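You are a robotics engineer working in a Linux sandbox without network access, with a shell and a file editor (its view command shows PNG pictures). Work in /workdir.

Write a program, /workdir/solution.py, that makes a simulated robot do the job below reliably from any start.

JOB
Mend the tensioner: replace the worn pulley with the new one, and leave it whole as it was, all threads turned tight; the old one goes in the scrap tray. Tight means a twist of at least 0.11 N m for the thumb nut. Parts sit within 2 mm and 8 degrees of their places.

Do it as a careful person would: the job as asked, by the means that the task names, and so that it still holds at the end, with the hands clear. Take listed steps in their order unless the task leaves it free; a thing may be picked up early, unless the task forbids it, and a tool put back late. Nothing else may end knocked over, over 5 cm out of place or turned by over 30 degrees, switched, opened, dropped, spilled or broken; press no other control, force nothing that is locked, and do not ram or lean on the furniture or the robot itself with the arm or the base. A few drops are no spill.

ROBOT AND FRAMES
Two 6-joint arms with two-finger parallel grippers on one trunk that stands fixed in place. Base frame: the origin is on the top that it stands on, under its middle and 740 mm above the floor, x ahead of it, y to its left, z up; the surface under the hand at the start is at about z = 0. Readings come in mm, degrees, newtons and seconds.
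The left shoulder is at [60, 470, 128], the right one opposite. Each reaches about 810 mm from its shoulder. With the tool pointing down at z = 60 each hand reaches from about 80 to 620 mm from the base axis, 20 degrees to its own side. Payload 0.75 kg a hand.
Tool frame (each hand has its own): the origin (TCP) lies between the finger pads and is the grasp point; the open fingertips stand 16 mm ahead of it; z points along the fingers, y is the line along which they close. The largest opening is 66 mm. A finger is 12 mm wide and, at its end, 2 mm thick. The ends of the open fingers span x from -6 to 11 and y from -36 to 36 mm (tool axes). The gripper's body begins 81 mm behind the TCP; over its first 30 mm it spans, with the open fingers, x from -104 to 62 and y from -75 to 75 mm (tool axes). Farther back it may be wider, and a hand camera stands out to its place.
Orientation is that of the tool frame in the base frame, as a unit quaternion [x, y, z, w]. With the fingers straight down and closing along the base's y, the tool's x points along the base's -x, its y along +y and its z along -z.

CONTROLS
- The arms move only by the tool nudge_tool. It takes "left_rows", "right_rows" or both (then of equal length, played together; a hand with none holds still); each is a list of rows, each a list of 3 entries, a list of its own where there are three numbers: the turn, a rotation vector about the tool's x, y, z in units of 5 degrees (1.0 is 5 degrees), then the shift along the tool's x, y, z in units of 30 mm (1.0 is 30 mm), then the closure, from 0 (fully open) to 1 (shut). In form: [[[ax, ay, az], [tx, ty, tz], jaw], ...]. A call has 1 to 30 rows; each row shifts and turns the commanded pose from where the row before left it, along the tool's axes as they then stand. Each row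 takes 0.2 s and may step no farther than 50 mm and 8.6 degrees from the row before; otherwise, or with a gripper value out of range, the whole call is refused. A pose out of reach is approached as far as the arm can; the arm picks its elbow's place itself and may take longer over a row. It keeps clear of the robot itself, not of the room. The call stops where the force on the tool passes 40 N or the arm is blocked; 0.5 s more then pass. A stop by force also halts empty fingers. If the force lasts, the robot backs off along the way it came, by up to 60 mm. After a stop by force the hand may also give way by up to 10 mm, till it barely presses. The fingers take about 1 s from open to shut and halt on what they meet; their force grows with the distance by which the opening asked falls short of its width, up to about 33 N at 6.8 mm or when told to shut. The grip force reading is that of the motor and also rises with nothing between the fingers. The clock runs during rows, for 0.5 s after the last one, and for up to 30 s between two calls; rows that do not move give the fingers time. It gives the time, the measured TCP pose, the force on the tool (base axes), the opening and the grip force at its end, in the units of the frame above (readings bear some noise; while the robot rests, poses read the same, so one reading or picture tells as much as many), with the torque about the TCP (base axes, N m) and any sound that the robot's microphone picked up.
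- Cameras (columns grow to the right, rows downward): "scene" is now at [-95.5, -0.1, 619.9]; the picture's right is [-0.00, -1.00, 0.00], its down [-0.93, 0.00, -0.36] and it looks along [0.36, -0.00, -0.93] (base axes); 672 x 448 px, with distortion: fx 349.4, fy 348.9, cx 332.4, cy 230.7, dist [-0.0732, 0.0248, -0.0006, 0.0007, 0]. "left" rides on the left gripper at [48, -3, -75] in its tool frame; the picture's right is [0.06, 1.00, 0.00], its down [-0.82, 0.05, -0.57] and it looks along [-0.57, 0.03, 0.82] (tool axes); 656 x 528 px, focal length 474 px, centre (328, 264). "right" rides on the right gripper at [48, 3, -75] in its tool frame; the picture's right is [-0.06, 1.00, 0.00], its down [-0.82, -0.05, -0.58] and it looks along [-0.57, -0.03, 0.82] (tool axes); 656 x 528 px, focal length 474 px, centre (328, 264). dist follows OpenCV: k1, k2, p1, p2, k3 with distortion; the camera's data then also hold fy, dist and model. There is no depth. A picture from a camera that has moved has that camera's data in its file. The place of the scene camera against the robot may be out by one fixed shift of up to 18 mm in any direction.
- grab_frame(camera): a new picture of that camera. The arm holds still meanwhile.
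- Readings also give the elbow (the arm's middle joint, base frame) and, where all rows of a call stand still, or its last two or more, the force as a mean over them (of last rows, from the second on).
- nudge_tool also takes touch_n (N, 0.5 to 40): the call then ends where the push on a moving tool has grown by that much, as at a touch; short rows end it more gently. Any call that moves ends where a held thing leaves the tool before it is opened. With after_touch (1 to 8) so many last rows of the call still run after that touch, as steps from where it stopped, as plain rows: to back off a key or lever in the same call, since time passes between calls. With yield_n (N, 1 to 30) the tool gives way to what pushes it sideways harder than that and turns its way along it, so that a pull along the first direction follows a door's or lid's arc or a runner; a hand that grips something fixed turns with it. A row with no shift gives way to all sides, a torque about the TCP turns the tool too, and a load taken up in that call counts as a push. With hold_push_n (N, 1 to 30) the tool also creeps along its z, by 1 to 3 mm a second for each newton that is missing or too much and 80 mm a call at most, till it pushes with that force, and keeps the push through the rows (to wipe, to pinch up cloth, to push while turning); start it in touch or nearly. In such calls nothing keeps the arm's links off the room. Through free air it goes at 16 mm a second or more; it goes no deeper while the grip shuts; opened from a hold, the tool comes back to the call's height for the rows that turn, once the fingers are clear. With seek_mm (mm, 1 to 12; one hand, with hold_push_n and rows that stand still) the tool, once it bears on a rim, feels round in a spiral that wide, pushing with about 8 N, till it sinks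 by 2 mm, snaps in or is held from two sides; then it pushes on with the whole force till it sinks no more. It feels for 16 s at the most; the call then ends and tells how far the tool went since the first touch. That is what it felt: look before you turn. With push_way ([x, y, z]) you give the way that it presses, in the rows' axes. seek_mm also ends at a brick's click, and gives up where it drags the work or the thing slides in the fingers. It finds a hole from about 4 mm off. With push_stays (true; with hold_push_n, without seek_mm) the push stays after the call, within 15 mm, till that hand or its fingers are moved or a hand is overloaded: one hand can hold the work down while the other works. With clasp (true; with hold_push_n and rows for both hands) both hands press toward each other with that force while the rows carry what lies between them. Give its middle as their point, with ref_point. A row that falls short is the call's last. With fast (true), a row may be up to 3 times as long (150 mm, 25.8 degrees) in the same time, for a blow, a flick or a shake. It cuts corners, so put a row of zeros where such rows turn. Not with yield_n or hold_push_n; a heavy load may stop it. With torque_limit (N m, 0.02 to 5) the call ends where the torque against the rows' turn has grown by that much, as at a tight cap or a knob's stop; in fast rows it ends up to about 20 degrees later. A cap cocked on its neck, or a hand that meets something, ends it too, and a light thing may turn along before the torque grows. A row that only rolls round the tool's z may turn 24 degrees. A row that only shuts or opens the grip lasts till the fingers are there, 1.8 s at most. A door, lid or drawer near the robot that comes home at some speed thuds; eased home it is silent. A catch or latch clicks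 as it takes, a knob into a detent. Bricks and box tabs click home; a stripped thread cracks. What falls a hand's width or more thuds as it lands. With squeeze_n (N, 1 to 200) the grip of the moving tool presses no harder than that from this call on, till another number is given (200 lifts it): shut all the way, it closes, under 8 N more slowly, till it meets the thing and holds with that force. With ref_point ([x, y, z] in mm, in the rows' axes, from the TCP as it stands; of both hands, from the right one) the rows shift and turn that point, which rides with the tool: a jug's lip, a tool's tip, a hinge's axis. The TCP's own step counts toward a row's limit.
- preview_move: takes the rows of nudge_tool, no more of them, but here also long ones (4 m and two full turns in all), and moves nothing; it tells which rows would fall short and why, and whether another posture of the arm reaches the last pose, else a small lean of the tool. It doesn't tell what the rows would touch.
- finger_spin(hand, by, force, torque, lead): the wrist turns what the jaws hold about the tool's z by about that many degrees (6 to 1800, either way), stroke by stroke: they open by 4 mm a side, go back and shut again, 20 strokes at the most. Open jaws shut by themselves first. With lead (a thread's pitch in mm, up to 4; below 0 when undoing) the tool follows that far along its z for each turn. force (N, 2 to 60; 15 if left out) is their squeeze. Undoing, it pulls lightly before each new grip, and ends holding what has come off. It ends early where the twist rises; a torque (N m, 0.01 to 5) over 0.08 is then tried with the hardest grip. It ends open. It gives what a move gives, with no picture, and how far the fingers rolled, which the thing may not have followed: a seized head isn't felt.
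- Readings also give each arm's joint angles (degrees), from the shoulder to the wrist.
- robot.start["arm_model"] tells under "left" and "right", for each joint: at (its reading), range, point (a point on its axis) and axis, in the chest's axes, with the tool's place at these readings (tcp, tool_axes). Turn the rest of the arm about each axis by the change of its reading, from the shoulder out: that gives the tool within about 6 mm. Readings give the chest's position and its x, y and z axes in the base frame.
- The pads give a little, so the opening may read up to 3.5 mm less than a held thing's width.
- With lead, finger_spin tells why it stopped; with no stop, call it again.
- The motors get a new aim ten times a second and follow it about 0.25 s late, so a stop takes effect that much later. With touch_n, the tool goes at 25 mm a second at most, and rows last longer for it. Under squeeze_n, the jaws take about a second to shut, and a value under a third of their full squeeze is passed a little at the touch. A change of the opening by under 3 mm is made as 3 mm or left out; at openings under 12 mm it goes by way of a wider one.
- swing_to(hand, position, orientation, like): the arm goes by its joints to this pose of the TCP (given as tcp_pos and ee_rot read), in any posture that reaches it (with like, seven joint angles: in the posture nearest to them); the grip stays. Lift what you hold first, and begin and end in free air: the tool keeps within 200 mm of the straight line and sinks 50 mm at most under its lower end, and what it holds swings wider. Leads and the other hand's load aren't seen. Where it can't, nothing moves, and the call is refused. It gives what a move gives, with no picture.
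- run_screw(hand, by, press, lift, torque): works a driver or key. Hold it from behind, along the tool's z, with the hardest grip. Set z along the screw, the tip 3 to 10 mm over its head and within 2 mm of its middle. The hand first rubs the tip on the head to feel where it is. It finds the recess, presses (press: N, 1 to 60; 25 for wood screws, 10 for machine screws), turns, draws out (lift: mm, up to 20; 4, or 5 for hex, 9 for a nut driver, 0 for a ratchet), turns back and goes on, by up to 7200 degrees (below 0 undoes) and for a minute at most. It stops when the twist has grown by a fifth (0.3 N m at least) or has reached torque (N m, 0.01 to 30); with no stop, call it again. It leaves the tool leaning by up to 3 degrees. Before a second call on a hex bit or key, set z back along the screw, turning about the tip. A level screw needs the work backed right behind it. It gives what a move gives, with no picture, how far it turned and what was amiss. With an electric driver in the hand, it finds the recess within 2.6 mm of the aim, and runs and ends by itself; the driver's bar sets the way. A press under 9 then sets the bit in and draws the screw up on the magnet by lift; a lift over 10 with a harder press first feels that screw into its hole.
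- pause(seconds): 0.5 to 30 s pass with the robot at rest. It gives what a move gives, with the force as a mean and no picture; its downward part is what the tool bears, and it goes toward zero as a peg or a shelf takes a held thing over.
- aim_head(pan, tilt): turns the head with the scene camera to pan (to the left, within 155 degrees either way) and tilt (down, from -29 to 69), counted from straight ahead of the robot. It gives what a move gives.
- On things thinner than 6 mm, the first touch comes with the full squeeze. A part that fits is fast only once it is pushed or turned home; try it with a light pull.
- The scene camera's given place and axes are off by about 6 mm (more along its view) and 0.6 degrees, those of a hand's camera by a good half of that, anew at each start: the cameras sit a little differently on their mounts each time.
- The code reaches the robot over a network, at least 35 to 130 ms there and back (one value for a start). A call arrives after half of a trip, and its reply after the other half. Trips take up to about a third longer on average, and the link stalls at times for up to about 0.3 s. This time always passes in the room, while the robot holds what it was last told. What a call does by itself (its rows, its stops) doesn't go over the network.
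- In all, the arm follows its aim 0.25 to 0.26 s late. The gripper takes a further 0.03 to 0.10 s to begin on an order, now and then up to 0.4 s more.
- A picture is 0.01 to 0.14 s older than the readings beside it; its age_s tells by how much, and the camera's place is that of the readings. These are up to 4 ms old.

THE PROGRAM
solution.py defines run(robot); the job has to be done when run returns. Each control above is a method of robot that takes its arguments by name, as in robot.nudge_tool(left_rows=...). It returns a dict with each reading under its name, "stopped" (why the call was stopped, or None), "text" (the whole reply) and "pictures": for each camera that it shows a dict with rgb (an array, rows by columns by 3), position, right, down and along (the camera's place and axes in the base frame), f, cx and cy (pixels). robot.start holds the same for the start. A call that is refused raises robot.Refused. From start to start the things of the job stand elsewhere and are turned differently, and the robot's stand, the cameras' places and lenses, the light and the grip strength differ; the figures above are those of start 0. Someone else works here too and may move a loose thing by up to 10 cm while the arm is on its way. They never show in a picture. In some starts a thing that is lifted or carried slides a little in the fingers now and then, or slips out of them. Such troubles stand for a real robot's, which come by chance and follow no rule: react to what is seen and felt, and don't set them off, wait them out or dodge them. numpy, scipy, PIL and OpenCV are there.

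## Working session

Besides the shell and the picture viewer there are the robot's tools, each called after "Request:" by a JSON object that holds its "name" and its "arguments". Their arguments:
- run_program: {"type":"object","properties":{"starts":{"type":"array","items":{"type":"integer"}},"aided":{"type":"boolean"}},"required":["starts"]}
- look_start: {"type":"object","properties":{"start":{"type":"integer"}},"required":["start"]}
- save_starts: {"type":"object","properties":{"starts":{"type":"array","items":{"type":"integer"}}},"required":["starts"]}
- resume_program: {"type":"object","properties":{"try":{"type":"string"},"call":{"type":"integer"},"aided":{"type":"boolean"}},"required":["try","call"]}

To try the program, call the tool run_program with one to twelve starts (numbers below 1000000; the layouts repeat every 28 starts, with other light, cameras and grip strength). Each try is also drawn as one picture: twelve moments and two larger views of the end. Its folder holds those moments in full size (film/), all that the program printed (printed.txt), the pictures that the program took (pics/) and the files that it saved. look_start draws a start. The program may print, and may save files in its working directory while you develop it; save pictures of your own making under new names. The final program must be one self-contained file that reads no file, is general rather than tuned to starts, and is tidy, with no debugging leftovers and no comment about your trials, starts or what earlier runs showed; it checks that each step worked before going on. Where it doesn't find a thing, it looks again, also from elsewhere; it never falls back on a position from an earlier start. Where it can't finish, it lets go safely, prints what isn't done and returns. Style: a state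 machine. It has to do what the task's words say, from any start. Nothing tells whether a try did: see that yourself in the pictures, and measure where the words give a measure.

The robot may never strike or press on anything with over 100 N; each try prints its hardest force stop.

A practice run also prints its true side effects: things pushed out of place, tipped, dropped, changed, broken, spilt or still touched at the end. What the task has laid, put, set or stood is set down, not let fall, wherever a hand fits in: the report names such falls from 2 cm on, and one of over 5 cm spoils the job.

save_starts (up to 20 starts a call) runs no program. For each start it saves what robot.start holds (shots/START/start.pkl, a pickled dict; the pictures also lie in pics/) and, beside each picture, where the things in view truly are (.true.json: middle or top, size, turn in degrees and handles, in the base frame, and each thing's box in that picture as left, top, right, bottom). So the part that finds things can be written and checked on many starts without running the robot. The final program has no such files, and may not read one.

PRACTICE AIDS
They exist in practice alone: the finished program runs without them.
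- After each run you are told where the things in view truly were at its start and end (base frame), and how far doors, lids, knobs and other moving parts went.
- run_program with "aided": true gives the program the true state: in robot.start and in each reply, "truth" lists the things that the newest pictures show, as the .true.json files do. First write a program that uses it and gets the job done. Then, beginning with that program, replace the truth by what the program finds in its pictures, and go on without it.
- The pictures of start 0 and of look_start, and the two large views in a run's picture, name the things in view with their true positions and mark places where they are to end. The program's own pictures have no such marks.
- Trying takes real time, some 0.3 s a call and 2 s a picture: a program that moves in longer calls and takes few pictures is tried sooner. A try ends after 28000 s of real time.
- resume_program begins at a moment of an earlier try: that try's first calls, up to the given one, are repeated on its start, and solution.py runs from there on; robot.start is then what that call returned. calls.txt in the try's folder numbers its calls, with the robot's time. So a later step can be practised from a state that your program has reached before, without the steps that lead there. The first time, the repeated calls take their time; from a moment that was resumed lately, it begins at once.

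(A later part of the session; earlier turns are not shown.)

View /tmp/m0.png

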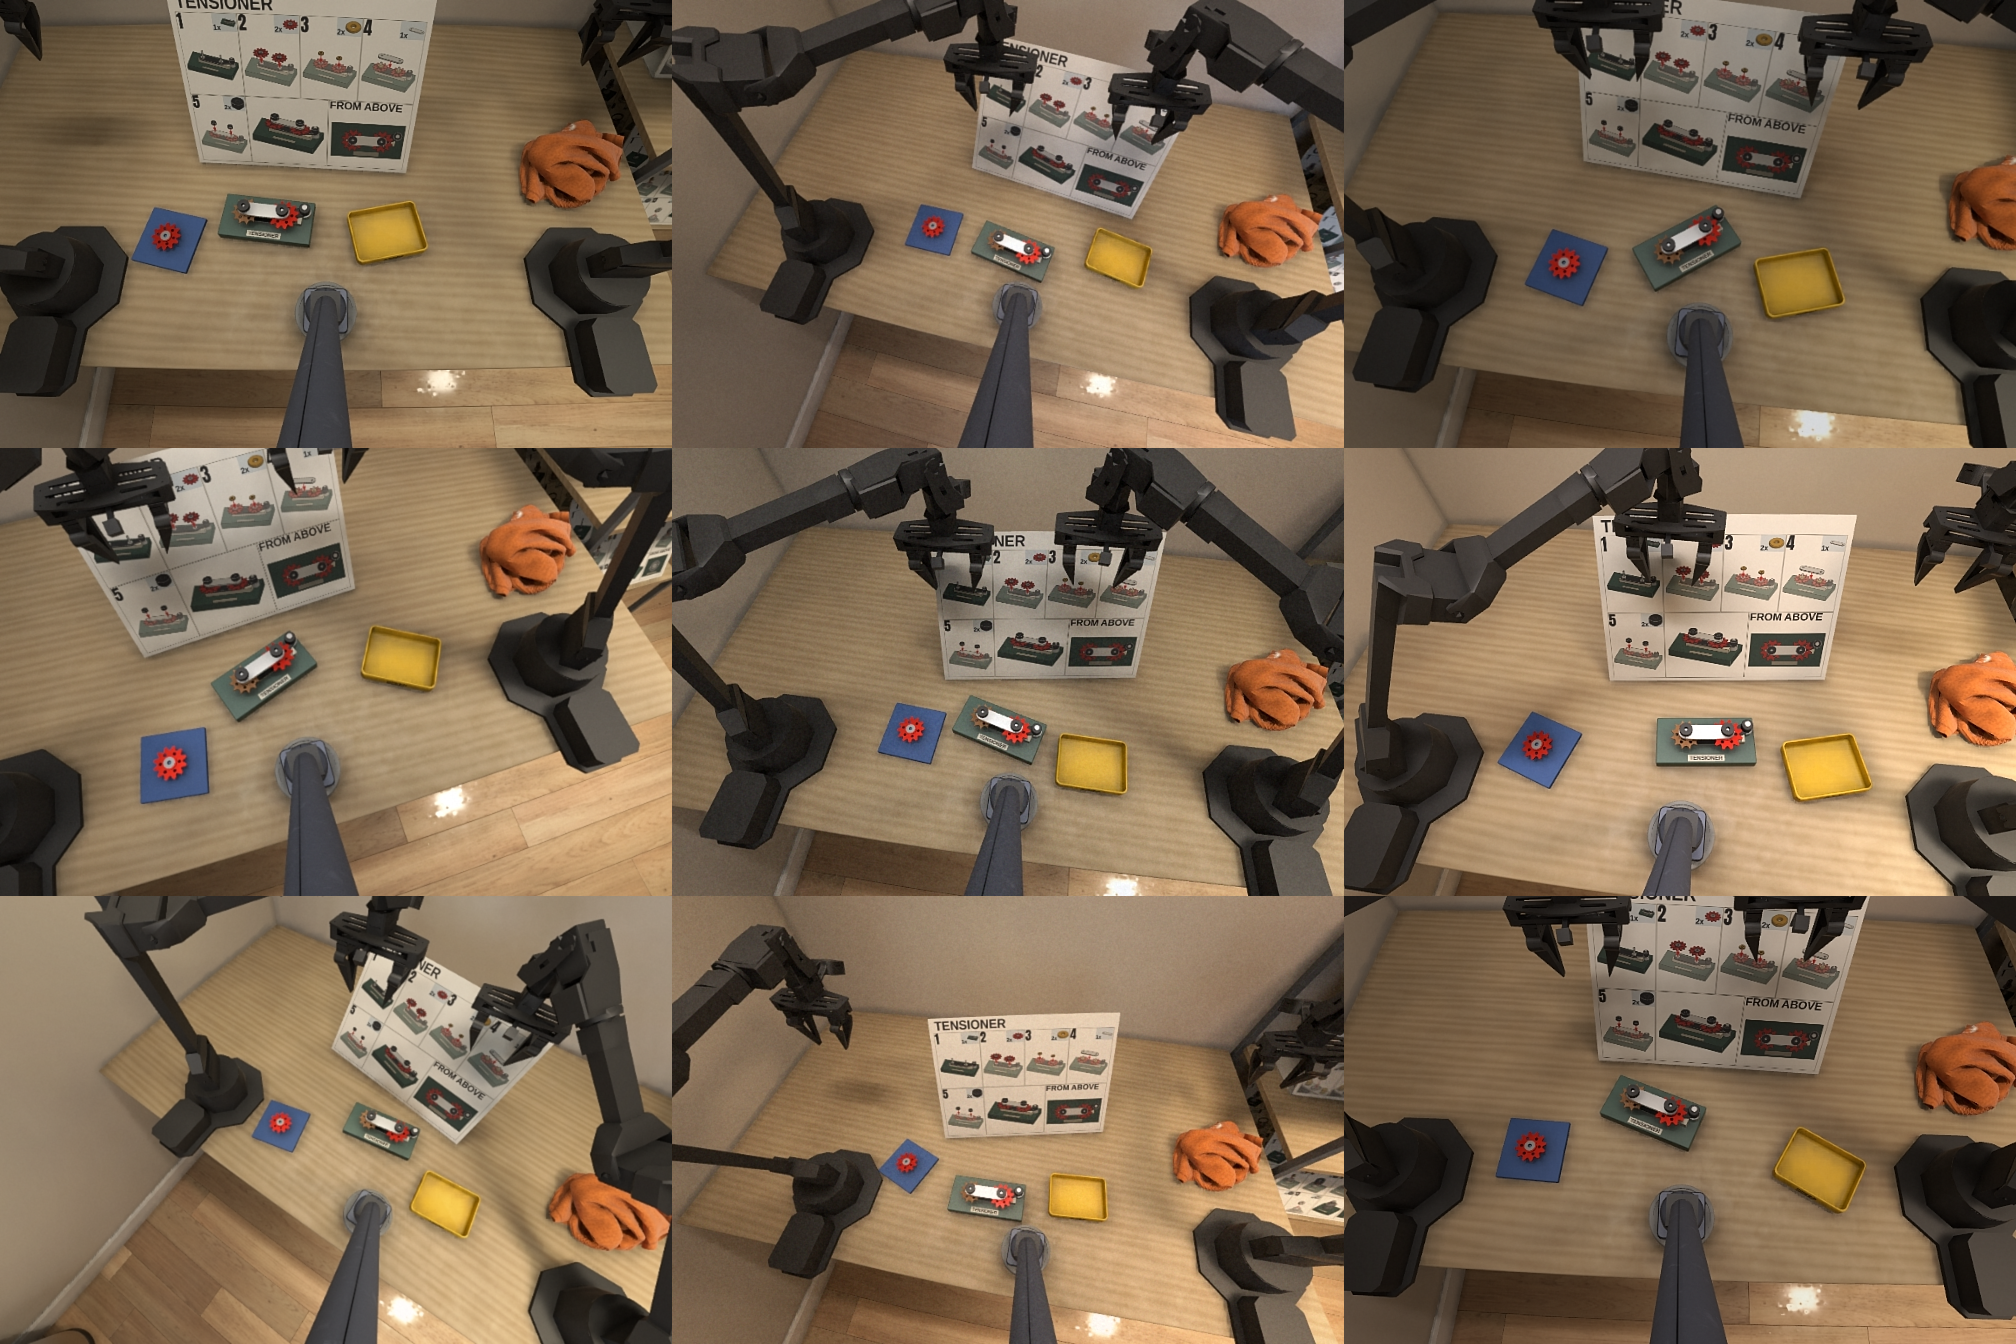

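```bash
cd /workdir; python3 -c "
import cv2,numpy as np
a=cv2.imread('shots/0/pics/000_scene.png')
b=cv2.resize(a[0:280,120:450],None,fx=4,fy=4,interpolation=cv2.INTER_CUBIC)
cv2.imwrite('/tmp/a.png',b)
ims=[cv2.imread(f'shots/{s}/pics/000_{c}.png') for s,c in [(1,'left'),(1,'right'),(5,'left'),(6,'right'),(10,'left'),(11,'left')]]
cv2.imwrite('/tmp/b.png',np.vstack([np.hstack(ims[:3]),np.hstack(ims[3:])]))
"
```

```text
(no output)
```

View /tmp/a.png

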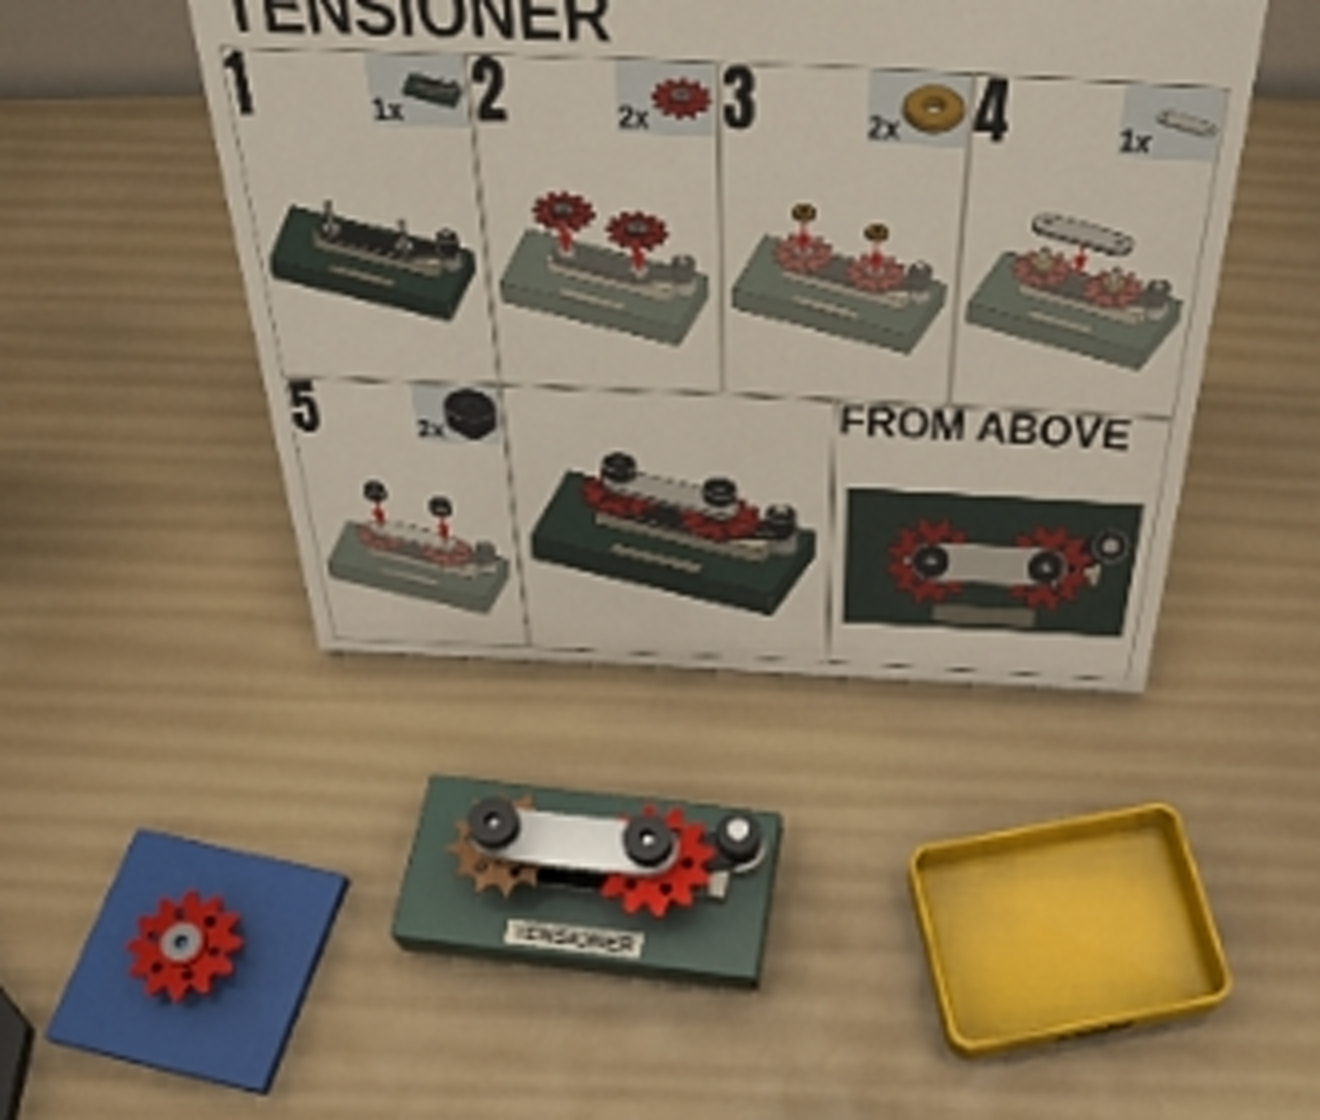

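View /tmp/b.png

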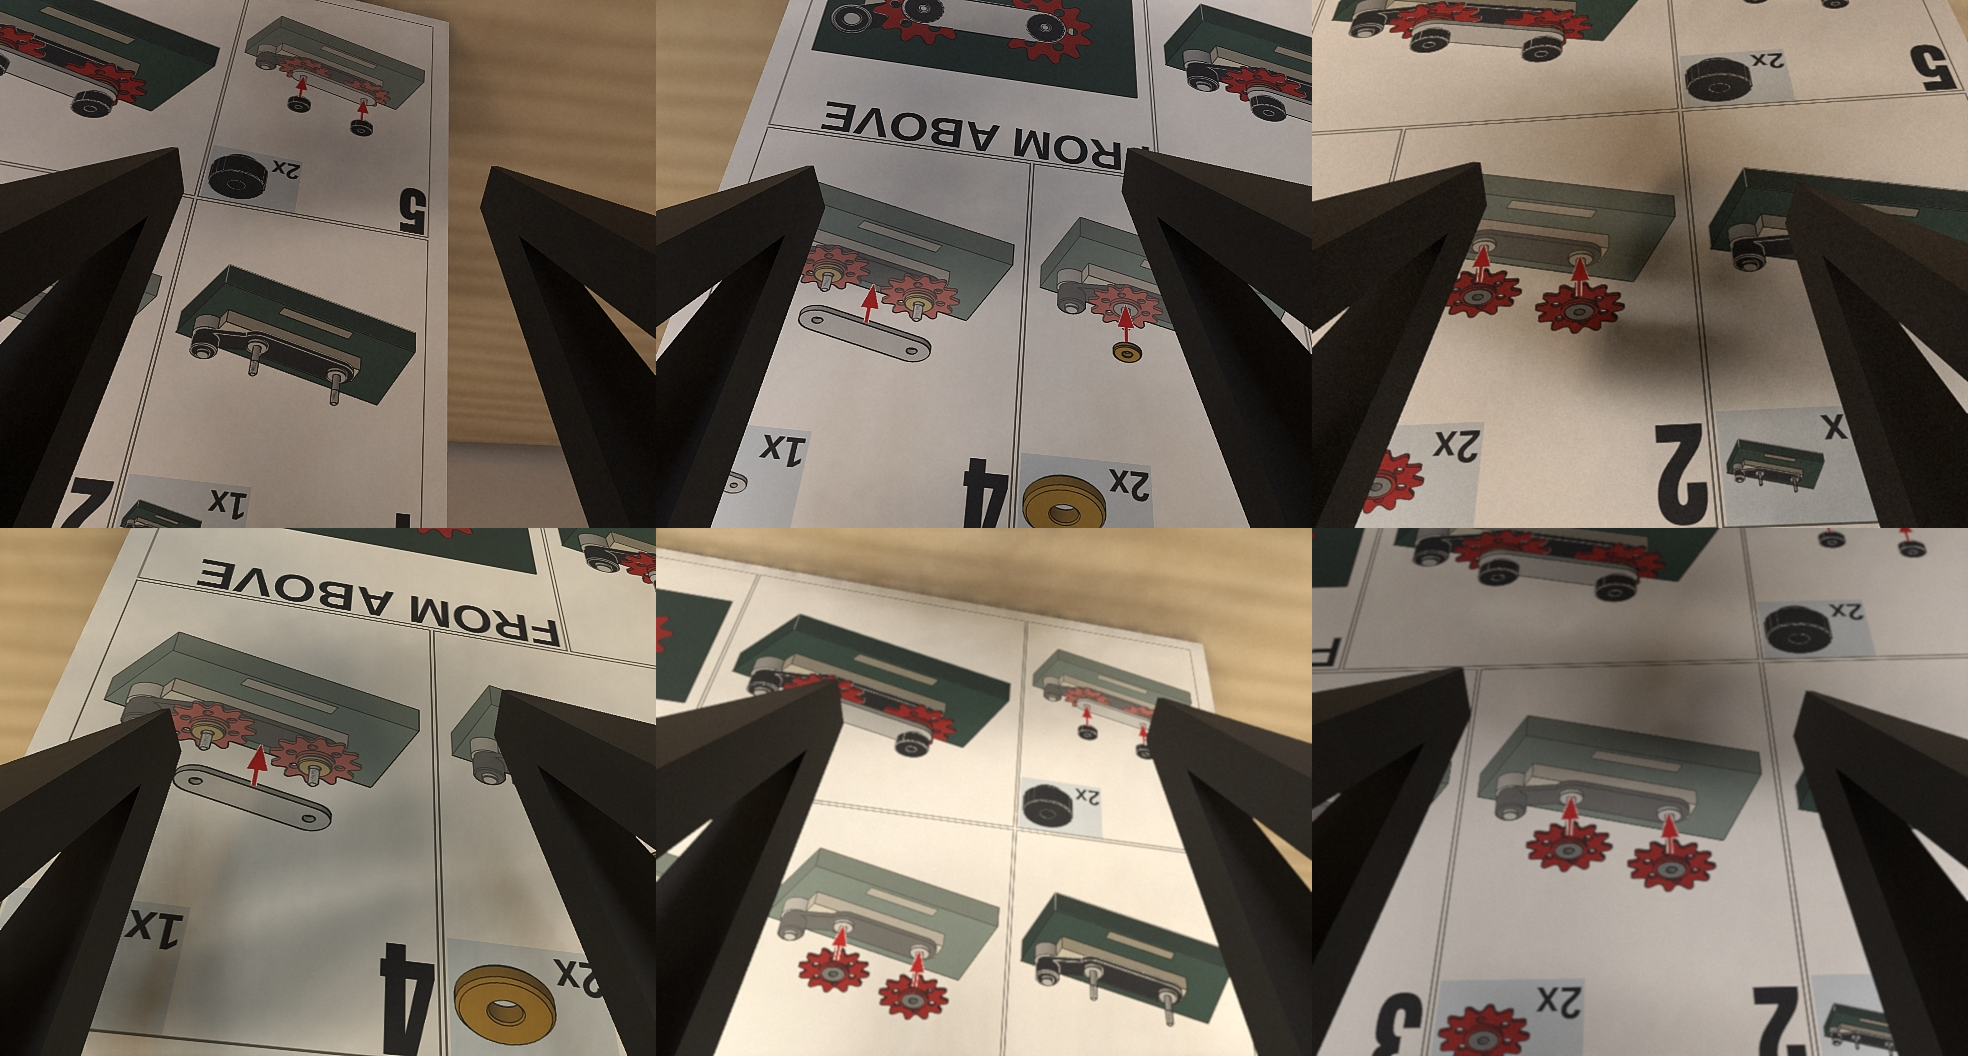

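```bash
cd /workdir; cat > solution.py <<'E'
import numpy as np, pickle, time
from scipy.spatial.transform import Rotation as Rot
LOG=[]
def pose(r,h): return np.array(r[h+'_tcp_pos'],float), Rot.from_quat(r[h+'_ee_rot']).as_matrix()
def down(yaw): return Rot.from_euler('z',yaw,degrees=True).as_matrix()@np.diag([-1.,1,-1])
def rows(p0,R0,p1,R1,jaw,step=30,ang=8):
    rv=Rot.from_matrix(R0.T@R1).as_rotvec()
    n=int(max(1,np.ceil(np.linalg.norm(p1-p0)/step),np.ceil(np.degrees(np.linalg.norm(rv))/ang)))
    out=[];R=R0
    for i in range(n):
        out.append([list(np.degrees(rv)/n/5),list(R.T@(p1-p0)/n/30),jaw]);R=R@Rot.from_rotvec(rv/n).as_matrix()
    return out
def run(robot):
    r=robot.start
    T={t['name']:t for t in r['truth']}
    print(r['truth'])
    w=np.array(T['worn pulley']['centre'])
    def call(name,**k):
        nonlocal r
        t0=time.time()
        x=getattr(robot,name)(**k)
        print('##',name,'real',round(time.time()-t0,2),list(x.keys()) if len(LOG)<4 else '',list(x.get('pictures',{}).keys()))
        if len(LOG)<4: print(x['text'])
        else: print({k:x.get(k) for k in ('t','left_tcp_pos','left_ee_rot','left_force','left_opening','stopped')})
        LOG.append((name,k,x))
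        if 'left_tcp_pos' in x: r=x
        return x
    def go(p,R,jaw=0):
        p0,R0=pose(r,'left'); print('goal',p)
        call('nudge_tool',left_rows=rows(p0,R0,np.array(p,float),R,jaw))
    go([w[0],w[1]+100,220],down(0))
    call('grab_frame',camera='left')
    go([w[0]-40,w[1]-34,160],down(0))
    call('grab_frame',camera='left')
    call('nudge_tool',left_rows=[[[0,0,0],[0,0,0],0]])
    call('nudge_tool',left_rows=[[[0,0,0],[0,0,0],0]])
    for i in range(8): call('nudge_tool',left_rows=[[[0,0,0],[1/30,0,0],0]])
    for i in range(10): call('nudge_tool',left_rows=[[[0,0,0],[-1/30,0,0],0]])
    for i in range(8): call('nudge_tool',left_rows=[[[0,0,0],[0,1/30,0],0]])
    for i in range(10): call('nudge_tool',left_rows=[[[0,0,0],[0,-1/30,0],0]])
    for i in range(8): call('nudge_tool',left_rows=[[[0,0,0],[0,0,1/30],0]])
    for i in range(14): call('nudge_tool',left_rows=[[[0,0,0],[0,0,-1/30],0]])
    go([w[0]-4,w[1]-34,115],down(-7))
    call('grab_frame',camera='left')
    call('grab_frame',camera='scene')
    go([w[0],w[1],115],down(-97))
    call('grab_frame',camera='left')
    call('grab_frame',camera='scene')
    b=T['spare part board']['centre']
    go([b[0],b[1],115],down(-13))
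    go([b[0],b[1],70],down(-13))
    call('grab_frame',camera='left')
    go([b[0],b[1],120],down(-13),1)
    call('nudge_tool',left_rows=[[[0,0,0],[0,0,0],1]]*4)
    call('grab_frame',camera='left')
    pickle.dump(LOG,open('log.pkl','wb'))
E
```

```text
(no output)
```

Request:
{"name": "run_program", "arguments": {"starts": [0], "aided": true}}

```text
start 0: the program ran to its end; ended at 61 s after 76 calls; force stops 0; side effects: none; picture: runs/003_start0/film.png
truly, at the start (base frame, mm): tensioner arm middle [174.0, 110.0, 33.0], turned -97.0 degrees; pulley middle [138.0, 294.0, 21.0], turned -103.0 degrees; pulley middle [170.0, 76.0, 45.0], turned -97.0 degrees; cage side plate middle [174.0, 110.0, 55.0], turned -97.0 degrees; thumb nut middle [178.0, 144.0, 64.0], turned -97.0 degrees; thumb nut middle [170.0, 76.0, 64.0], turned -97.0 degrees; worn pulley middle [178.0, 144.0, 45.0], turned -97.0 degrees; scrap tray top [150.0, -110.0, 4.0], turned -79.0 degrees; orange t-shirt middle [303.0, -500.0, 30.0], its own corners (two of the hem, then the upper outer ends) [[226.0, -479.0, 2.0], [292.0, -529.0, 5.0], [291.0, -586.0, 1.0], [248.0, -411.0, 1.0]], the middle of its top edge [402.0, -525.0, 9.0], 18% lying open; spare part board middle [138.0, 294.0, 12.0], turned -103.0 degrees
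truly, at the end (base frame, mm): tensioner arm middle [174.0, 110.0, 33.0], turned -97.0 degrees; pulley middle [138.0, 294.0, 21.0], turned -103.0 degrees; pulley middle [170.0, 76.0, 45.0], turned -97.0 degrees; cage side plate middle [174.0, 110.0, 55.0], turned -97.0 degrees; thumb nut middle [178.0, 144.0, 64.0], turned -97.0 degrees; thumb nut middle [170.0, 76.0, 64.0], turned -97.0 degrees; worn pulley middle [178.0, 144.0, 45.0], turned -97.0 degrees; scrap tray top [150.0, -110.0, 4.0], turned -79.0 degrees; spare part board middle [138.0, 294.0, 12.0], turned -103.0 degrees; orange t-shirt middle [303.0, -500.0, 30.0], its own corners (two of the hem, then the upper outer ends) [[226.0, -479.0, 2.0], [292.0, -529.0, 5.0], [291.0, -586.0, 1.0], [248.0, -411.0, 1.0]], the middle of its top edge [402.0, -525.0, 9.0], 18% lying open; tensioner leaflet middle [390.0, 45.0, 133.0], turned -93.0 degrees; scrap tray middle [150.0, -110.0, 13.0], turned -79.0 degrees
left_force': [-0.1, 3.7, -2.7], 'left_opening': 66.1, 'stopped': None}
## nudge_tool real 0.41  []
{'t': 50.6, 'left_tcp_pos': [142.2, 104.0, 163.9], 'left_ee_rot': [0.002, 1.0, 0.003, 0.004], 'left_force': [-0.2, 5.2, -4.3], 'left_opening': 66.1, 'stopped': None}
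goal [np.float64(174.0), np.float64(110.0), 115]
## nudge_tool real 0.58  []
{'t': 51.6, 'left_tcp_pos': [171.6, 106.9, 121.8], 'left_ee_rot': [0.06, 0.998, -0.006, 0.003], 'left_force': [0.6, 0.4, 3.1], 'left_opening': 66.1, 'stopped': None}
## grab_frame real 0.81  ['left']
{'t': None, 'left_tcp_pos': None, 'left_ee_rot': None, 'left_force': None, 'left_opening': None, 'stopped': None}
## grab_frame real 0.71  ['scene']
{'t': None, 'left_tcp_pos': None, 'left_ee_rot': None, 'left_force': None, 'left_opening': None, 'stopped': None}
goal [np.float64(178.0), np.float64(144.0), 115]
## nudge_tool real 1.54  []
{'t': 54.7, 'left_tcp_pos': [179.5, 144.7, 103.2], 'left_ee_rot': [0.748, 0.663, 0.003, -0.016], 'left_force': [3.4, -7.1, -0.9], 'left_opening': 66.1, 'stopped': None}
## grab_frame real 0.59  ['left']
{'t': None, 'left_tcp_pos': None, 'left_ee_rot': None, 'left_force': None, 'left_opening': None, 'stopped': None}
## grab_frame real 0.56  ['scene']
{'t': None, 'left_tcp_pos': None, 'left_ee_rot': None, 'left_force': None, 'left_opening': None, 'stopped': None}
goal [138.0, 294.0, 115]
## nudge_tool real 1.45  []
{'t': 57.6, 'left_tcp_pos': [140.1, 291.2, 118.5], 'left_ee_rot': [0.119, 0.993, -0.011, 0.005], 'left_force': [2.5, -6.6, -0.9], 'left_opening': 66.1, 'stopped': None}
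goal [138.0, 294.0, 70]
## nudge_tool real 0.52  []
{'t': 58.6, 'left_tcp_pos': [138.0, 295.6, 77.1], 'left_ee_rot': [0.109, 0.994, -0.008, 0.005], 'left_force': [0.6, 0.2, 3.6], 'left_opening': 66.1, 'stopped': None}
## grab_frame real 0.54  ['left']
{'t': None, 'left_tcp_pos': None, 'left_ee_rot': None, 'left_force': None, 'left_opening': None, 'stopped': None}
goal [138.0, 294.0, 120]
## nudge_tool real 0.53  []
{'t': 59.6, 'left_tcp_pos': [136.7, 296.8, 107.8], 'left_ee_rot': [0.111, 0.994, 0.014, -0.008], 'left_force': [1.1, -1.6, -5.2], 'left_opening': 2.4, 'stopped': None}
## nudge_tool real 0.7  []
{'t': 61.0, 'left_tcp_pos': [136.8, 296.7, 108.5], 'left_ee_rot': [0.111, 0.994, 0.014, -0.008], 'left_force': [1.4, -1.2, -5.6], 'left_opening': 0.0, 'stopped': None}
## grab_frame real 0.62  ['left']
{'t': None, 'left_tcp_pos': None, 'left_ee_rot': None, 'left_force': None, 'left_opening': None, 'stopped': None}
```

```bash
cd /workdir/runs/003_start0; ls . pics; head -c 5000 printed.txt; python3 -c "
import pickle,numpy as np
from scipy.spatial.transform import Rotation as Rot
L=pickle.load(open('log.pkl','rb'))
for n,k,x in L:
    if n=='nudge_tool':
        print(np.round(np.sum([r[1] for r in k['left_rows']],0)*30,1),x['t'],x['left_tcp_pos'],x['left_joint angles'],x['left_force'])
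"; python3 -c "
import cv2,numpy as np,glob
f=sorted(glob.glob('pics/*left.png'));print(f)
ims=[cv2.imread(x) for x in f[-6:]]
cv2.imwrite('/tmp/b.png',np.vstack([np.hstack(ims[:3]),np.hstack(ims[3:])]))"
```

```text
.:
calls.txt
film
film.png
log.pkl
pics
printed.txt
solution.py

pics:
000_left.json
000_left.png
000_right.json
000_right.png
000_scene.json
000_scene.png
002_left.json
002_left.png
004_left.json
004_left.png
075_left.json
075_left.png
076_scene.json
076_scene.png
078_left.json
078_left.png
079_scene.json
079_scene.png
082_left.json
082_left.png
086_left.json
086_left.png
[{'name': 'tensioner arm', 'centre': [174.0, 110.0, 33.0], 'size': [170.0, 84.0, 66.0], 'yaw': -97.0, 'tilt': 0, 'foot_top_z': [0.0, 66.0]}, {'name': 'pulley', 'centre': [138.0, 294.0, 21.0], 'size': [54.0, 54.0, 8.0], 'yaw': -103.0, 'tilt': 0, 'foot_top_z': [17.0, 25.0]}, {'name': 'pulley', 'centre': [170.0, 76.0, 45.0], 'size': [54.0, 54.0, 8.0], 'yaw': -97.0, 'tilt': 0, 'foot_top_z': [41.0, 49.0]}, {'name': 'cage side plate', 'centre': [174.0, 110.0, 55.0], 'size': [92.0, 24.0, 4.0], 'yaw': -97.0, 'tilt': 0, 'foot_top_z': [53.0, 57.0]}, {'name': 'thumb nut', 'centre': [178.0, 144.0, 64.0], 'size': [22.0, 21.0, 13.0], 'yaw': -97.0, 'tilt': 0, 'foot_top_z': [57.0, 70.0]}, {'name': 'thumb nut', 'centre': [170.0, 76.0, 64.0], 'size': [22.0, 21.0, 13.0], 'yaw': -97.0, 'tilt': 0, 'foot_top_z': [57.0, 70.0]}, {'name': 'worn pulley', 'centre': [178.0, 144.0, 45.0], 'size': [54.0, 54.0, 8.0], 'yaw': -97.0, 'tilt': 0, 'foot_top_z': [41.0, 49.0]}, {'name': 'scrap tray', 'top': [150.0, -110.0, 4.0], 'size': [124.0, 94.0], 'yaw': -79.0}, {'name': 'orange t-shirt', 'centre': [303.0, -500.0, 30.0], 'corners': [[210.0, -405.0, 15.0], [293.0, -606.0, 13.0], [416.0, -536.0, 6.0], [304.0, -400.0, 9.0]],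 'top_z': 88.0, 'own_corners': [[226.0, -479.0, 2.0], [292.0, -529.0, 5.0], [291.0, -586.0, 1.0], [248.0, -411.0, 1.0]], 'lies_open': 0.18, 'neck': [402.0, -525.0, 9.0]}, {'name': 'spare part board', 'centre': [138.0, 294.0, 12.0], 'size': [110.0, 110.0, 23.0], 'yaw': -103.0, 'tilt': 0, 'foot_top_z': [0.0, 23.0]}]
goal [np.float64(178.0), np.float64(244.0), 220]
## nudge_tool real 1.5 ['stopped', 'text', 't', 'left_tcp_pos', 'left_ee_rot', 'left_force', 'left_moment', 'left_opening', 'left_gripper_force', 'left_joint angles', 'left_elbow', 'right_tcp_pos', 'right_ee_rot', 'right_force', 'right_moment', 'right_opening', 'right_gripper_force', 'right_joint angles', 'right_elbow', "left joints allow a turn about the tool's z of", 'chest position', 'chest axes', 'head pan, tilt', 'truth', 'pictures'] []
t: 2.6
left_tcp_pos: [176.2, 249.5, 218.0]
left_ee_rot: [-0.001, 1.0, 0.007, 0.0]
left_force: [-1.8, 5.4, -2.7]
left_moment: [0.24, 0.17, -0.01]
left_opening: 66.1
left_gripper_force: 0.1
left_joint angles: [62.5, -20.3, 0.0, 112.6, -0.3, 88.3, 62.5]
left_elbow: [38.0, 513.0, 429.9]
right_tcp_pos: [395.4, -470.4, 204.0]
right_ee_rot: [0.001, 1.0, -0.002, -0.006]
right_force: [-0.4, -0.1, 1.8]
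right_moment: [0.05, 0.12, -0.01]
right_opening: 66.1
right_gripper_force: 0.1
right_joint angles: [0.0, -3.9, 0.0, 99.2, -0.2, 85.4, 0.1]
right_elbow: [99.0, -470.1, 431.0]
left joints allow a turn about the tool's z of: [230.0, -110.0]
chest position: [0.1, -0.2, 128.1]
chest axes: [[1.0, 0.0, 0.0], [0.0, 1.0, 0.0], [0.0, 0.0, 1.0]]
head pan, tilt: [0.0, 68.8]
## grab_frame real 0.45 ['stopped', 'text', 'taken', 'truth', 'pictures'] ['left']
taken
goal [np.float64(138.0), np.float64(110.0), 160]
## nudge_tool real 1.01 ['stopped', 'text', 't', 'left_tcp_pos', 'left_ee_rot', 'left_force', 'left_moment', 'left_opening', 'left_gripper_force', 'left_joint angles', 'left_elbow', 'right_tcp_pos', 'right_ee_rot', 'right_force', 'right_moment', 'right_opening', 'right_gripper_force', 'right_joint angles', 'right_elbow', "left joints allow a turn about the tool's z of", 'chest position', 'chest axes', 'head pan, tilt', 'truth', 'pictures'] []
t: 4.5
left_tcp_pos: [139.6, 109.5, 161.1]
left_ee_rot: [0.001, 1.0, 0.003, 0.003]
left_force: [0.0, 7.1, -1.2]
left_moment: [0.18, 0.08, 0.01]
left_opening: 66.1
left_gripper_force: 0.0
left_joint angles: [77.8, 3.3, 0.0, 98.8, -0.4, 78.1, 77.8]
left_elbow: [76.0, 394.9, 424.0]
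right_tcp_pos: [395.4, -470.4, 204.0]
right_ee_rot: [0.001, 1.0, -0.002, -0.006]
right_force: [0.1, 0.5, 0.7]
right_moment: [0.07, 0.11, 0.01]
right_opening: 66.1
right_gripper_force: 0.2
right_joint angles: [0.0, -3.9, 0.0, 99.2, -0.2, 85.4, 0.1]
right_elbow: [99.0, -470.1, 431.0]
left joints allow a turn about the tool's z of: [250.0, -90.0]
chest position: [0.1, -0.2, 128.1]
chest axes: [[1.0, 0.0, 0.0], [0.0, 1.0, 0.0], [0.0, 0.0, 1.0]]
head pan, tilt: [0.0, 68.8]
## grab_frame real 0.43 ['stopped', 'text', 'taken', 'truth', 'pictures'] ['left']
taken
## nudge_tool real 0.43  []
{'t': 5.3, 'left_tcp_pos': [139.4, 107.7, 161.2], 'left_ee_rot': [0.001, 1.0, 0.0, 0.004], 'left_force': [-1.5, 6.1, -0.5], 'left_opening': 66.1, 'stopped': None}
## nudge_tool real 0.55  []
{'t': 6.0, 'left_tcp_pos': [139.4, 107.7, 161.2], 'left_ee_rot': [0.001, 1.0, 0.0, 0.004], 'left_force': [-0.9, 6.1, -0.4], 'left_opening': 66.1, 'stopped': None}
## nudge_tool real 0.42  []
{'t': 6.8, 'left_tcp_pos': [139.1, 107.2, 161.0], 'left_ee_rot': [0.002, 1.0, 0.0, 0.004], 'left_force': [-1.1, 6.7, -0.3], 'left_opening': 66.1, 'stopped': None}
## nudge_tool real 0.43  []
{'t': 7.6, 'left_tcp_pos': [137.8, 107.1, 160.9], 'left_ee_rot': [0.002, 1.0, 0.0, 0.004], 'left_force': [-1.0, 5.8, -1.7], 'left_opening': 66.1, 'stopped': None}
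## nudge_tool real 0.43  []
{'t[ 171.  -217.7   33.7] 2.6 [176.2, 249.5, 218.0] [62.5, -20.3, 0.0, 112.6, -0.3, 88.3, 62.5] [-1.8, 5.4, -2.7]
[  38.4 -139.9   56.9] 4.5 [139.6, 109.5, 161.1] [77.8, 3.3, 0.0, 98.8, -0.4, 78.1, 77.8] [0.0, 7.1, -1.2]
[0 0 0] 5.3 [139.4, 107.7, 161.2] [77.9, 3.3, 0.0, 98.8, -0.4, 77.7, 77.8] [-1.5, 6.1, -0.5]
[0 0 0] 6.0 [139.4, 107.7, 161.2] [77.9, 3.3, 0.0, 98.8, -0.4, 77.7, 77.8] [-0.9, 6.1, -0.4]
[1. 0. 0.] 6.8 [139.1, 107.2, 161.0] [77.9, 3.4, 0.0, 98.7, -0.4, 77.7, 77.8] [-1.1, 6.7, -0.3]
[1. 0. 0.] 7.6 [137.8, 107.1, 160.9] [78.1, 3.4, 0.0, 98.7, -0.4, 77.7, 77.9] [-1.0, 5.8, -1.7]
[1. 0. 0.] 8.3 [136.6, 107.0, 161.0] [78.3, 3.4, 0.0, 98.7, -0.4, 77.7, 78.1] [0.5, 6.4, -1.0]
[1. 0. 0.] 9.1 [135.3, 106.7, 160.9] [78.5, 3.4, 0.0, 98.7, -0.4, 77.7, 78.3] [-1.5, 5.5, -2.0]
[1. 0. 0.] 9.9 [135.1, 106.7, 161.0] [78.5, 3.4, 0.0, 98.7, -0.4, 77.7, 78.4] [-0.4, 2.8, -0.4]
[1. 0. 0.] 10.6 [133.9, 106.3, 161.1] [78.7, 3.4, 0.0, 98.7, -0.4, 77.7, 78.5] [-0.1, 4.0, -0.4]
[1. 0. 0.] 11.4 [133.2, 106.2, 160.9] [78.9, 3.4, 0.0, 98.7, -0.4, 77.7, 78.7] [0.7, -0.2, 0.7]
[1. 0. 0.] 12.2 [132.0, 105.9, 160.9] [79.0, 3.4, 0.0, 98.7, -0.4, 77.7, 78.8] [-0.1, 0.7, 1.0]
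[-1.  0.  0.] 12.9 [132.0, 105.9, 160.9] [79.0, 3.4, 0.0, 98.7, -0.4, 77.7, 78.8] [0.3, 2.8, 0.1]
[-1.  0.  0.] 13.7 [132.0, 105.8, 160.8] [79.0, 3.4, 0.0, 98.7, -0.4, 77.7, 78.8] [-1.7, 3.8, 0.4]
[-1.  0.  0.] 14.5 [132.5, 105.8, 160.8] [79.0, 3.4, 0.0, 98.7, -0.4, 77.7, 78.8] [-1.6, 5.9, -1.7]
[-1.  0.  0.] 15.2 [133.1, 106.1, 161.1] [78.9, 3.4, 0.0, 98.7, -0.4, 77.7, 78.7] [-0.8, 6.3, -1.5]
[-1.  0.  0.] 16.0 [134.6, 106.5, 160.8] [78.6, 3.4, 0.0, 98.7, -0.4, 77.7, 78.5] [-2.3, 6.6, -1.8]
[-1.  0.  0.] 16.8 [135.9, 106.6, 160.9] [78.4, 3.4, 0.0, 98.7, -0.4, 77.7, 78.3] [-0.8, 6.6, -1.8]
[-1.  0.  0.] 17.5 [136.3, 105.9, 161.9] [78.4, 3.4, 0.0, 98.5, -0.4, 77.7, 78.2] [-1.7, 6.0, -2.1]
[-1.  0.  0.] 18.3 [137.4, 106.0, 162.0] [78.2, 3.4, 0.0, 98.5, -0.4, 77.7, 78.1] [-1.9, 6.3, -2.0]
[-1.  0.  0.] 19.1 [138.5, 106.0, 161.8] [78.1, 3.5, 0.0, 98.5, -0.4, 77.7, 77.9] [-1.3, 6.5, -1.6]
[-1.  0.  0.] 19.8 [140.0, 106.3, 161.8] [77.8, 3.5, 0.0, 98.5, -0.4, 77.7, 77.6] [-2.0, 7.7, -3.0]
[0. 1. 0.] 20.6 [140.0, 106.3, 161.8] [77.8, 3.5, 0.0, 98.5, -0.4, 77.7, 77.6] [-1.4, 3.2, -0.2]
[0. 1. 0.] 21.3 [140.8, 106.6, 161.9] [77.7, 3.5, 0.0, 98.5, -0.4, 77.7, 77.5] [-1.2, 0.8, 2.0]
[0. 1. 0.] 22.1 [141.1, 106.6, 161.9] [77.6, 3.5, 0.0, 98.5, -0.4, 77.7, 77.4] [-0.2, -0.9, 1.3]
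[0. 1. 0.] 22.9 [140.9, 107.7, 160.5] [77.6, 3.5, 0.0, 98.7, -0.4, 77.7, 77.4] [0.8, -3.7, 2.6]
[0. 1. 0.] 23.6 [140.9, 108.7, 159.5] [77.6, 3.5, 0.0, 99.0, -0.4, 77.7, 77.4] [0.3, -5.7, 2.9]
[0. 1. 0.] 24.4 [140.9, 109.7, 158.3] [77.5, 3.5, 0.0, 99.2, -0.4, 77.7, 77.4] [1.1, -5.5, 2.3]
[0. 1. 0.] 25.2 [140.9, 109.8, 158.2] [77.5, 3.5, 0.0, 99.2, -0.4, 77.7, 77.3] [1.2, -6.1, 3.0]
[0. 1. 0.] 25.9 [141.4, 111.2, 156.7] [77.5, 3.5, 0.0, 99.5, -0.4, 77.6, 77.3] [0.8, -7.0, 2.0]
[ 0. -1.  0.] 26.7 [140.9, 111.7, 155.8] [77.5, 3.5, 0.0, 99.6, -0.4, 77.6, 77.3] [-0.5, 1.0, -1.7]
[ 0. -1.  0.] 27.5 [140.9, 111.7, 155.8] [77.5, 3.5, 0.0, 99.6, -0.4, 77.6, 77.3] [-0.8, 4.1, -3.5]
[ 0. -1.  0.] 28.2 [140.9, 111.7, 155.8] [77.5, 3.5, 0.0, 99.6, -0.4, 77.6, 77.3] [-1.8, 3.6, -3.0]
[ 0. -1.  0.] 29.0 [141.3, 110.7, 157.0] [77.5, 3.5, 0.0, 99.4, -0.4, 77.6, 77.3] [-1.3, 4.3, -2.8]
[ 0. -1.  0.] 29.8 [141.5, 109.3, 158.8] [77.5, 3.5, 0.0, 99.1, -0.4, 77.6, 77.3] [-1.0, 6.0, -2.6]
[ 0. -1.  0.] 30.5 [141.6, 108.9, 159.3] [77.5, 3.5, 0.0, 99.0, -0.4, 77.6, 77.3] [-1.2, 6.1, -3.5]
[ 0. -1.  0.] 31.3 [141.8, 107.5, 160.8] [77.5, 3.5, 0.0, 98.7, -0.4, 77.6, 77.3] [-1.5, 6.5, -2.2]
[ 0. -1.  0.] 32.0 [142.0, 106.2, 161.6] [77.5, 3.5, 0.0, 98.5, -0.4, 77.6, 77.3] [-1.4, 6.8, -2.8]
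[ 0. -1.  0.] 32.8 [142.0, 105.9, 161.6] [77.5, 3.6, 0.0, 98.4, -0.4, 77.6, 77.3] [-0.9, 6.9, -2.8]
[ 0. -1.  0.] 33.6 [142.0, 104.7, 161.5] [77.6, 3.8, 0.0, 98.1, -0.4, 77.6, 77.4] [-0.2, 6.7, -2.8]
[0. 0. 1.] 34.3 [142.0, 104.5, 161.4] [77.6, 3.9, 0.0, 98.1, -0.4, 77.6, 77.4] [-0.9, 7.3, -2.3]
[0. 0. 1.] 35.1 [142.1, 104.2, 160.9] [77.6, 4.0, 0.0, 98.1, -0.4, 77.6, 77.4] [-0.8, 7.2, -1.4]
[0. 0. 1.] 35.9 [142.1, 104.1, 160.4] [77.6, 4.0, 0.0, 98.1, -0.4, 77.6, 77.4] [-0.3, 4.0, 0.7]
[0. 0. 1.] 36.6 [142.1, 103.9, 160.0] [77.6, 4.1, 0.0, 98.1, -0.4, 77.5, 77.4] [-0.5, 3.9, 1.9]
[0. 0. 1.] 37.4 [142.4, 103.2, 158.9] [77.6, 4.3, 0.0, 98.1, -0.4, 77.3, 77.4] [-0.3, 2.8, 1.9]
[0. 0. 1.] 38.2 [142.5, 103.1, 158.6] [77.6, 4.3, 0.0, 98.1, -0.4, 77.3, 77.4] [-0.3, 2.4, 2.6]
[0. 0. 1.] 38.9 [142.5, 102.6, 158.5] [77.6, 4.3, 0.0, 98.1, -0.4, 77.1, 77.4] [0.0, 0.5, 3.6]
[0. 0. 1.] 39.7 [142.6, 102.4, 158.0] [77.6, 4.3, 0.0, 98.2, -0.4, 76.8, 77.4] [0.0, -0.5, 4.1]
[ 0.  0. -1.] 40.5 [142.6, 102.4, 158.0] [77.6, 4.3, 0.0, 98.2, -0.4, 76.8, 77.4] [0.4, 1.0, 2.2]
[ 0.  0. -1.] 41.2 [142.6, 102.4, 158.0] [77.6, 4.3, 0.0, 98.2, -0.4, 76.8, 77.4] [-0.2, 2.1, 1.0]
[ 0.  0. -1.] 42.0 [142.6, 102.4, 158.0] [77.6, 4.3, 0.0, 98.2, -0.4, 76.8, 77.4] [-0.4, 1.8, 0.7]
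[ 0.  0. -1.] 42.8 [142.6, 102.5, 158.0] [77.6, 4.3, 0.0, 98.2, -0.4, 76.9, 77.4] [-1.7, 3.2, -0.4]
[ 0.  0. -1.] 43.5 [142.3, 103.1, 157.9] [77.6, 4.3, 0.0, 98.2, -0.4, 77.1, 77.4] [-0.8, 4.6, -1.9]
[ 0.  0. -1.] 44.3 [142.3, 103.6, 158.1] [77.6, 4.3, 0.0, 98.2, -0.4, 77.3, 77.4] [-1.5, 6.1, -2.4]
[ 0.  0. -1.] 45.1 [142.2, 103.4, 159.2] [77.6, 4.3, 0.0, 98.0, -0.4, 77.6, 77.4] [-1.4, 6.0, -3.4]
[ 0.  0. -1.] 45.8 [142.2, 103.4, 159.3] [77.6, 4.3, 0.0, 98.0, -0.4, 77.6, 77.4] [0.1, 4.5, -1.8]
[ 0.  0. -1.] 46.6 [142.1, 103.9, 159.3] [77.6, 4.3, 0.0, 97.9, -0.4, 77.7, 77.4] [-1.4, 7.3, -2.9]
[ 0.  0. -1.] 47.4 [142.2, 104.2, 159.9] [77.6, 4.3, 0.0, 97.8, -0.4, 77.9, 77.4] [-0.9, 5.4, -2.5]
[ 0.  0. -1.] 48.3 [142.0, 104.4, 160.6] [77.6, 4.3, 0.0, 97.7, -0.4, 78.1, 77.4] [0.2, 5.4, -3.6]
[ 0.  0. -1.] 49.1 [142.1, 103.8, 161.7] [77.6, 4.3, 0.0, 97.5, -0.4, 78.3, 77.4] [-0.9, 5.7, -3.2]
[ 0.  0. -1.] 49.9 [142.1, 104.1, 162.1] [77.6, 4.3, 0.0, 97.4, -0.4, 78.5, 77.4] [-0.1, 3.7, -2.7]
[ 0.  0. -1.] 50.6 [142.2, 104.0, 163.9] [77.6, 4.3, 0.0, 97.1, -0.4, 78.8, 77.4] [-0.2, 5.2, -4.3]
[-31.3   6.8  49.1] 51.6 [171.6, 106.9, 121.8] [72.9, 6.6, 0.0, 102.4, 0.0, 70.3, 66.0] [0.6, 0.4, 3.1]
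[21.1 26.6  6.5] 54.7 [179.5, 144.7, 103.2] [69.6, 3.6, 0.0, 110.1, 0.3, 68.1, -27.4] [3.4, -7.1, -0.9]
[136.5  38.3  -9.3] 57.6 [140.1, 291.2, 118.5] [65.7, -28.5, 0.0, 138.4, 0.2, 68.8, 52.0] [2.5, -6.6, -0.9]
[ 3.2  3.  48.4] 58.6 [138.0, 295.6, 77.1] [66.0, -25.1, 0.0, 144.7, -0.1, 59.4, 53.5] [0.6, 0.2, 3.6]
[ -0.7  -2.  -42.9] 59.6 [136.7, 296.8, 107.8] [66.1, -26.6, 0.0, 139.2, 0.0, 69.2, 53.3] [1.1, -1.6, -5.2]
[0 0 0] 61.0 [136.8, 296.7, 108.5] [66.1, -26.6, 0.0, 139.1, 0.0, 69.4, 53.3] [1.4, -1.2, -5.6]
['pics/000_left.png', 'pics/002_left.png', 'pics/004_left.png', 'pics/075_left.png', 'pics/078_left.png', 'pics/082_left.png', 'pics/086_left.png']
```

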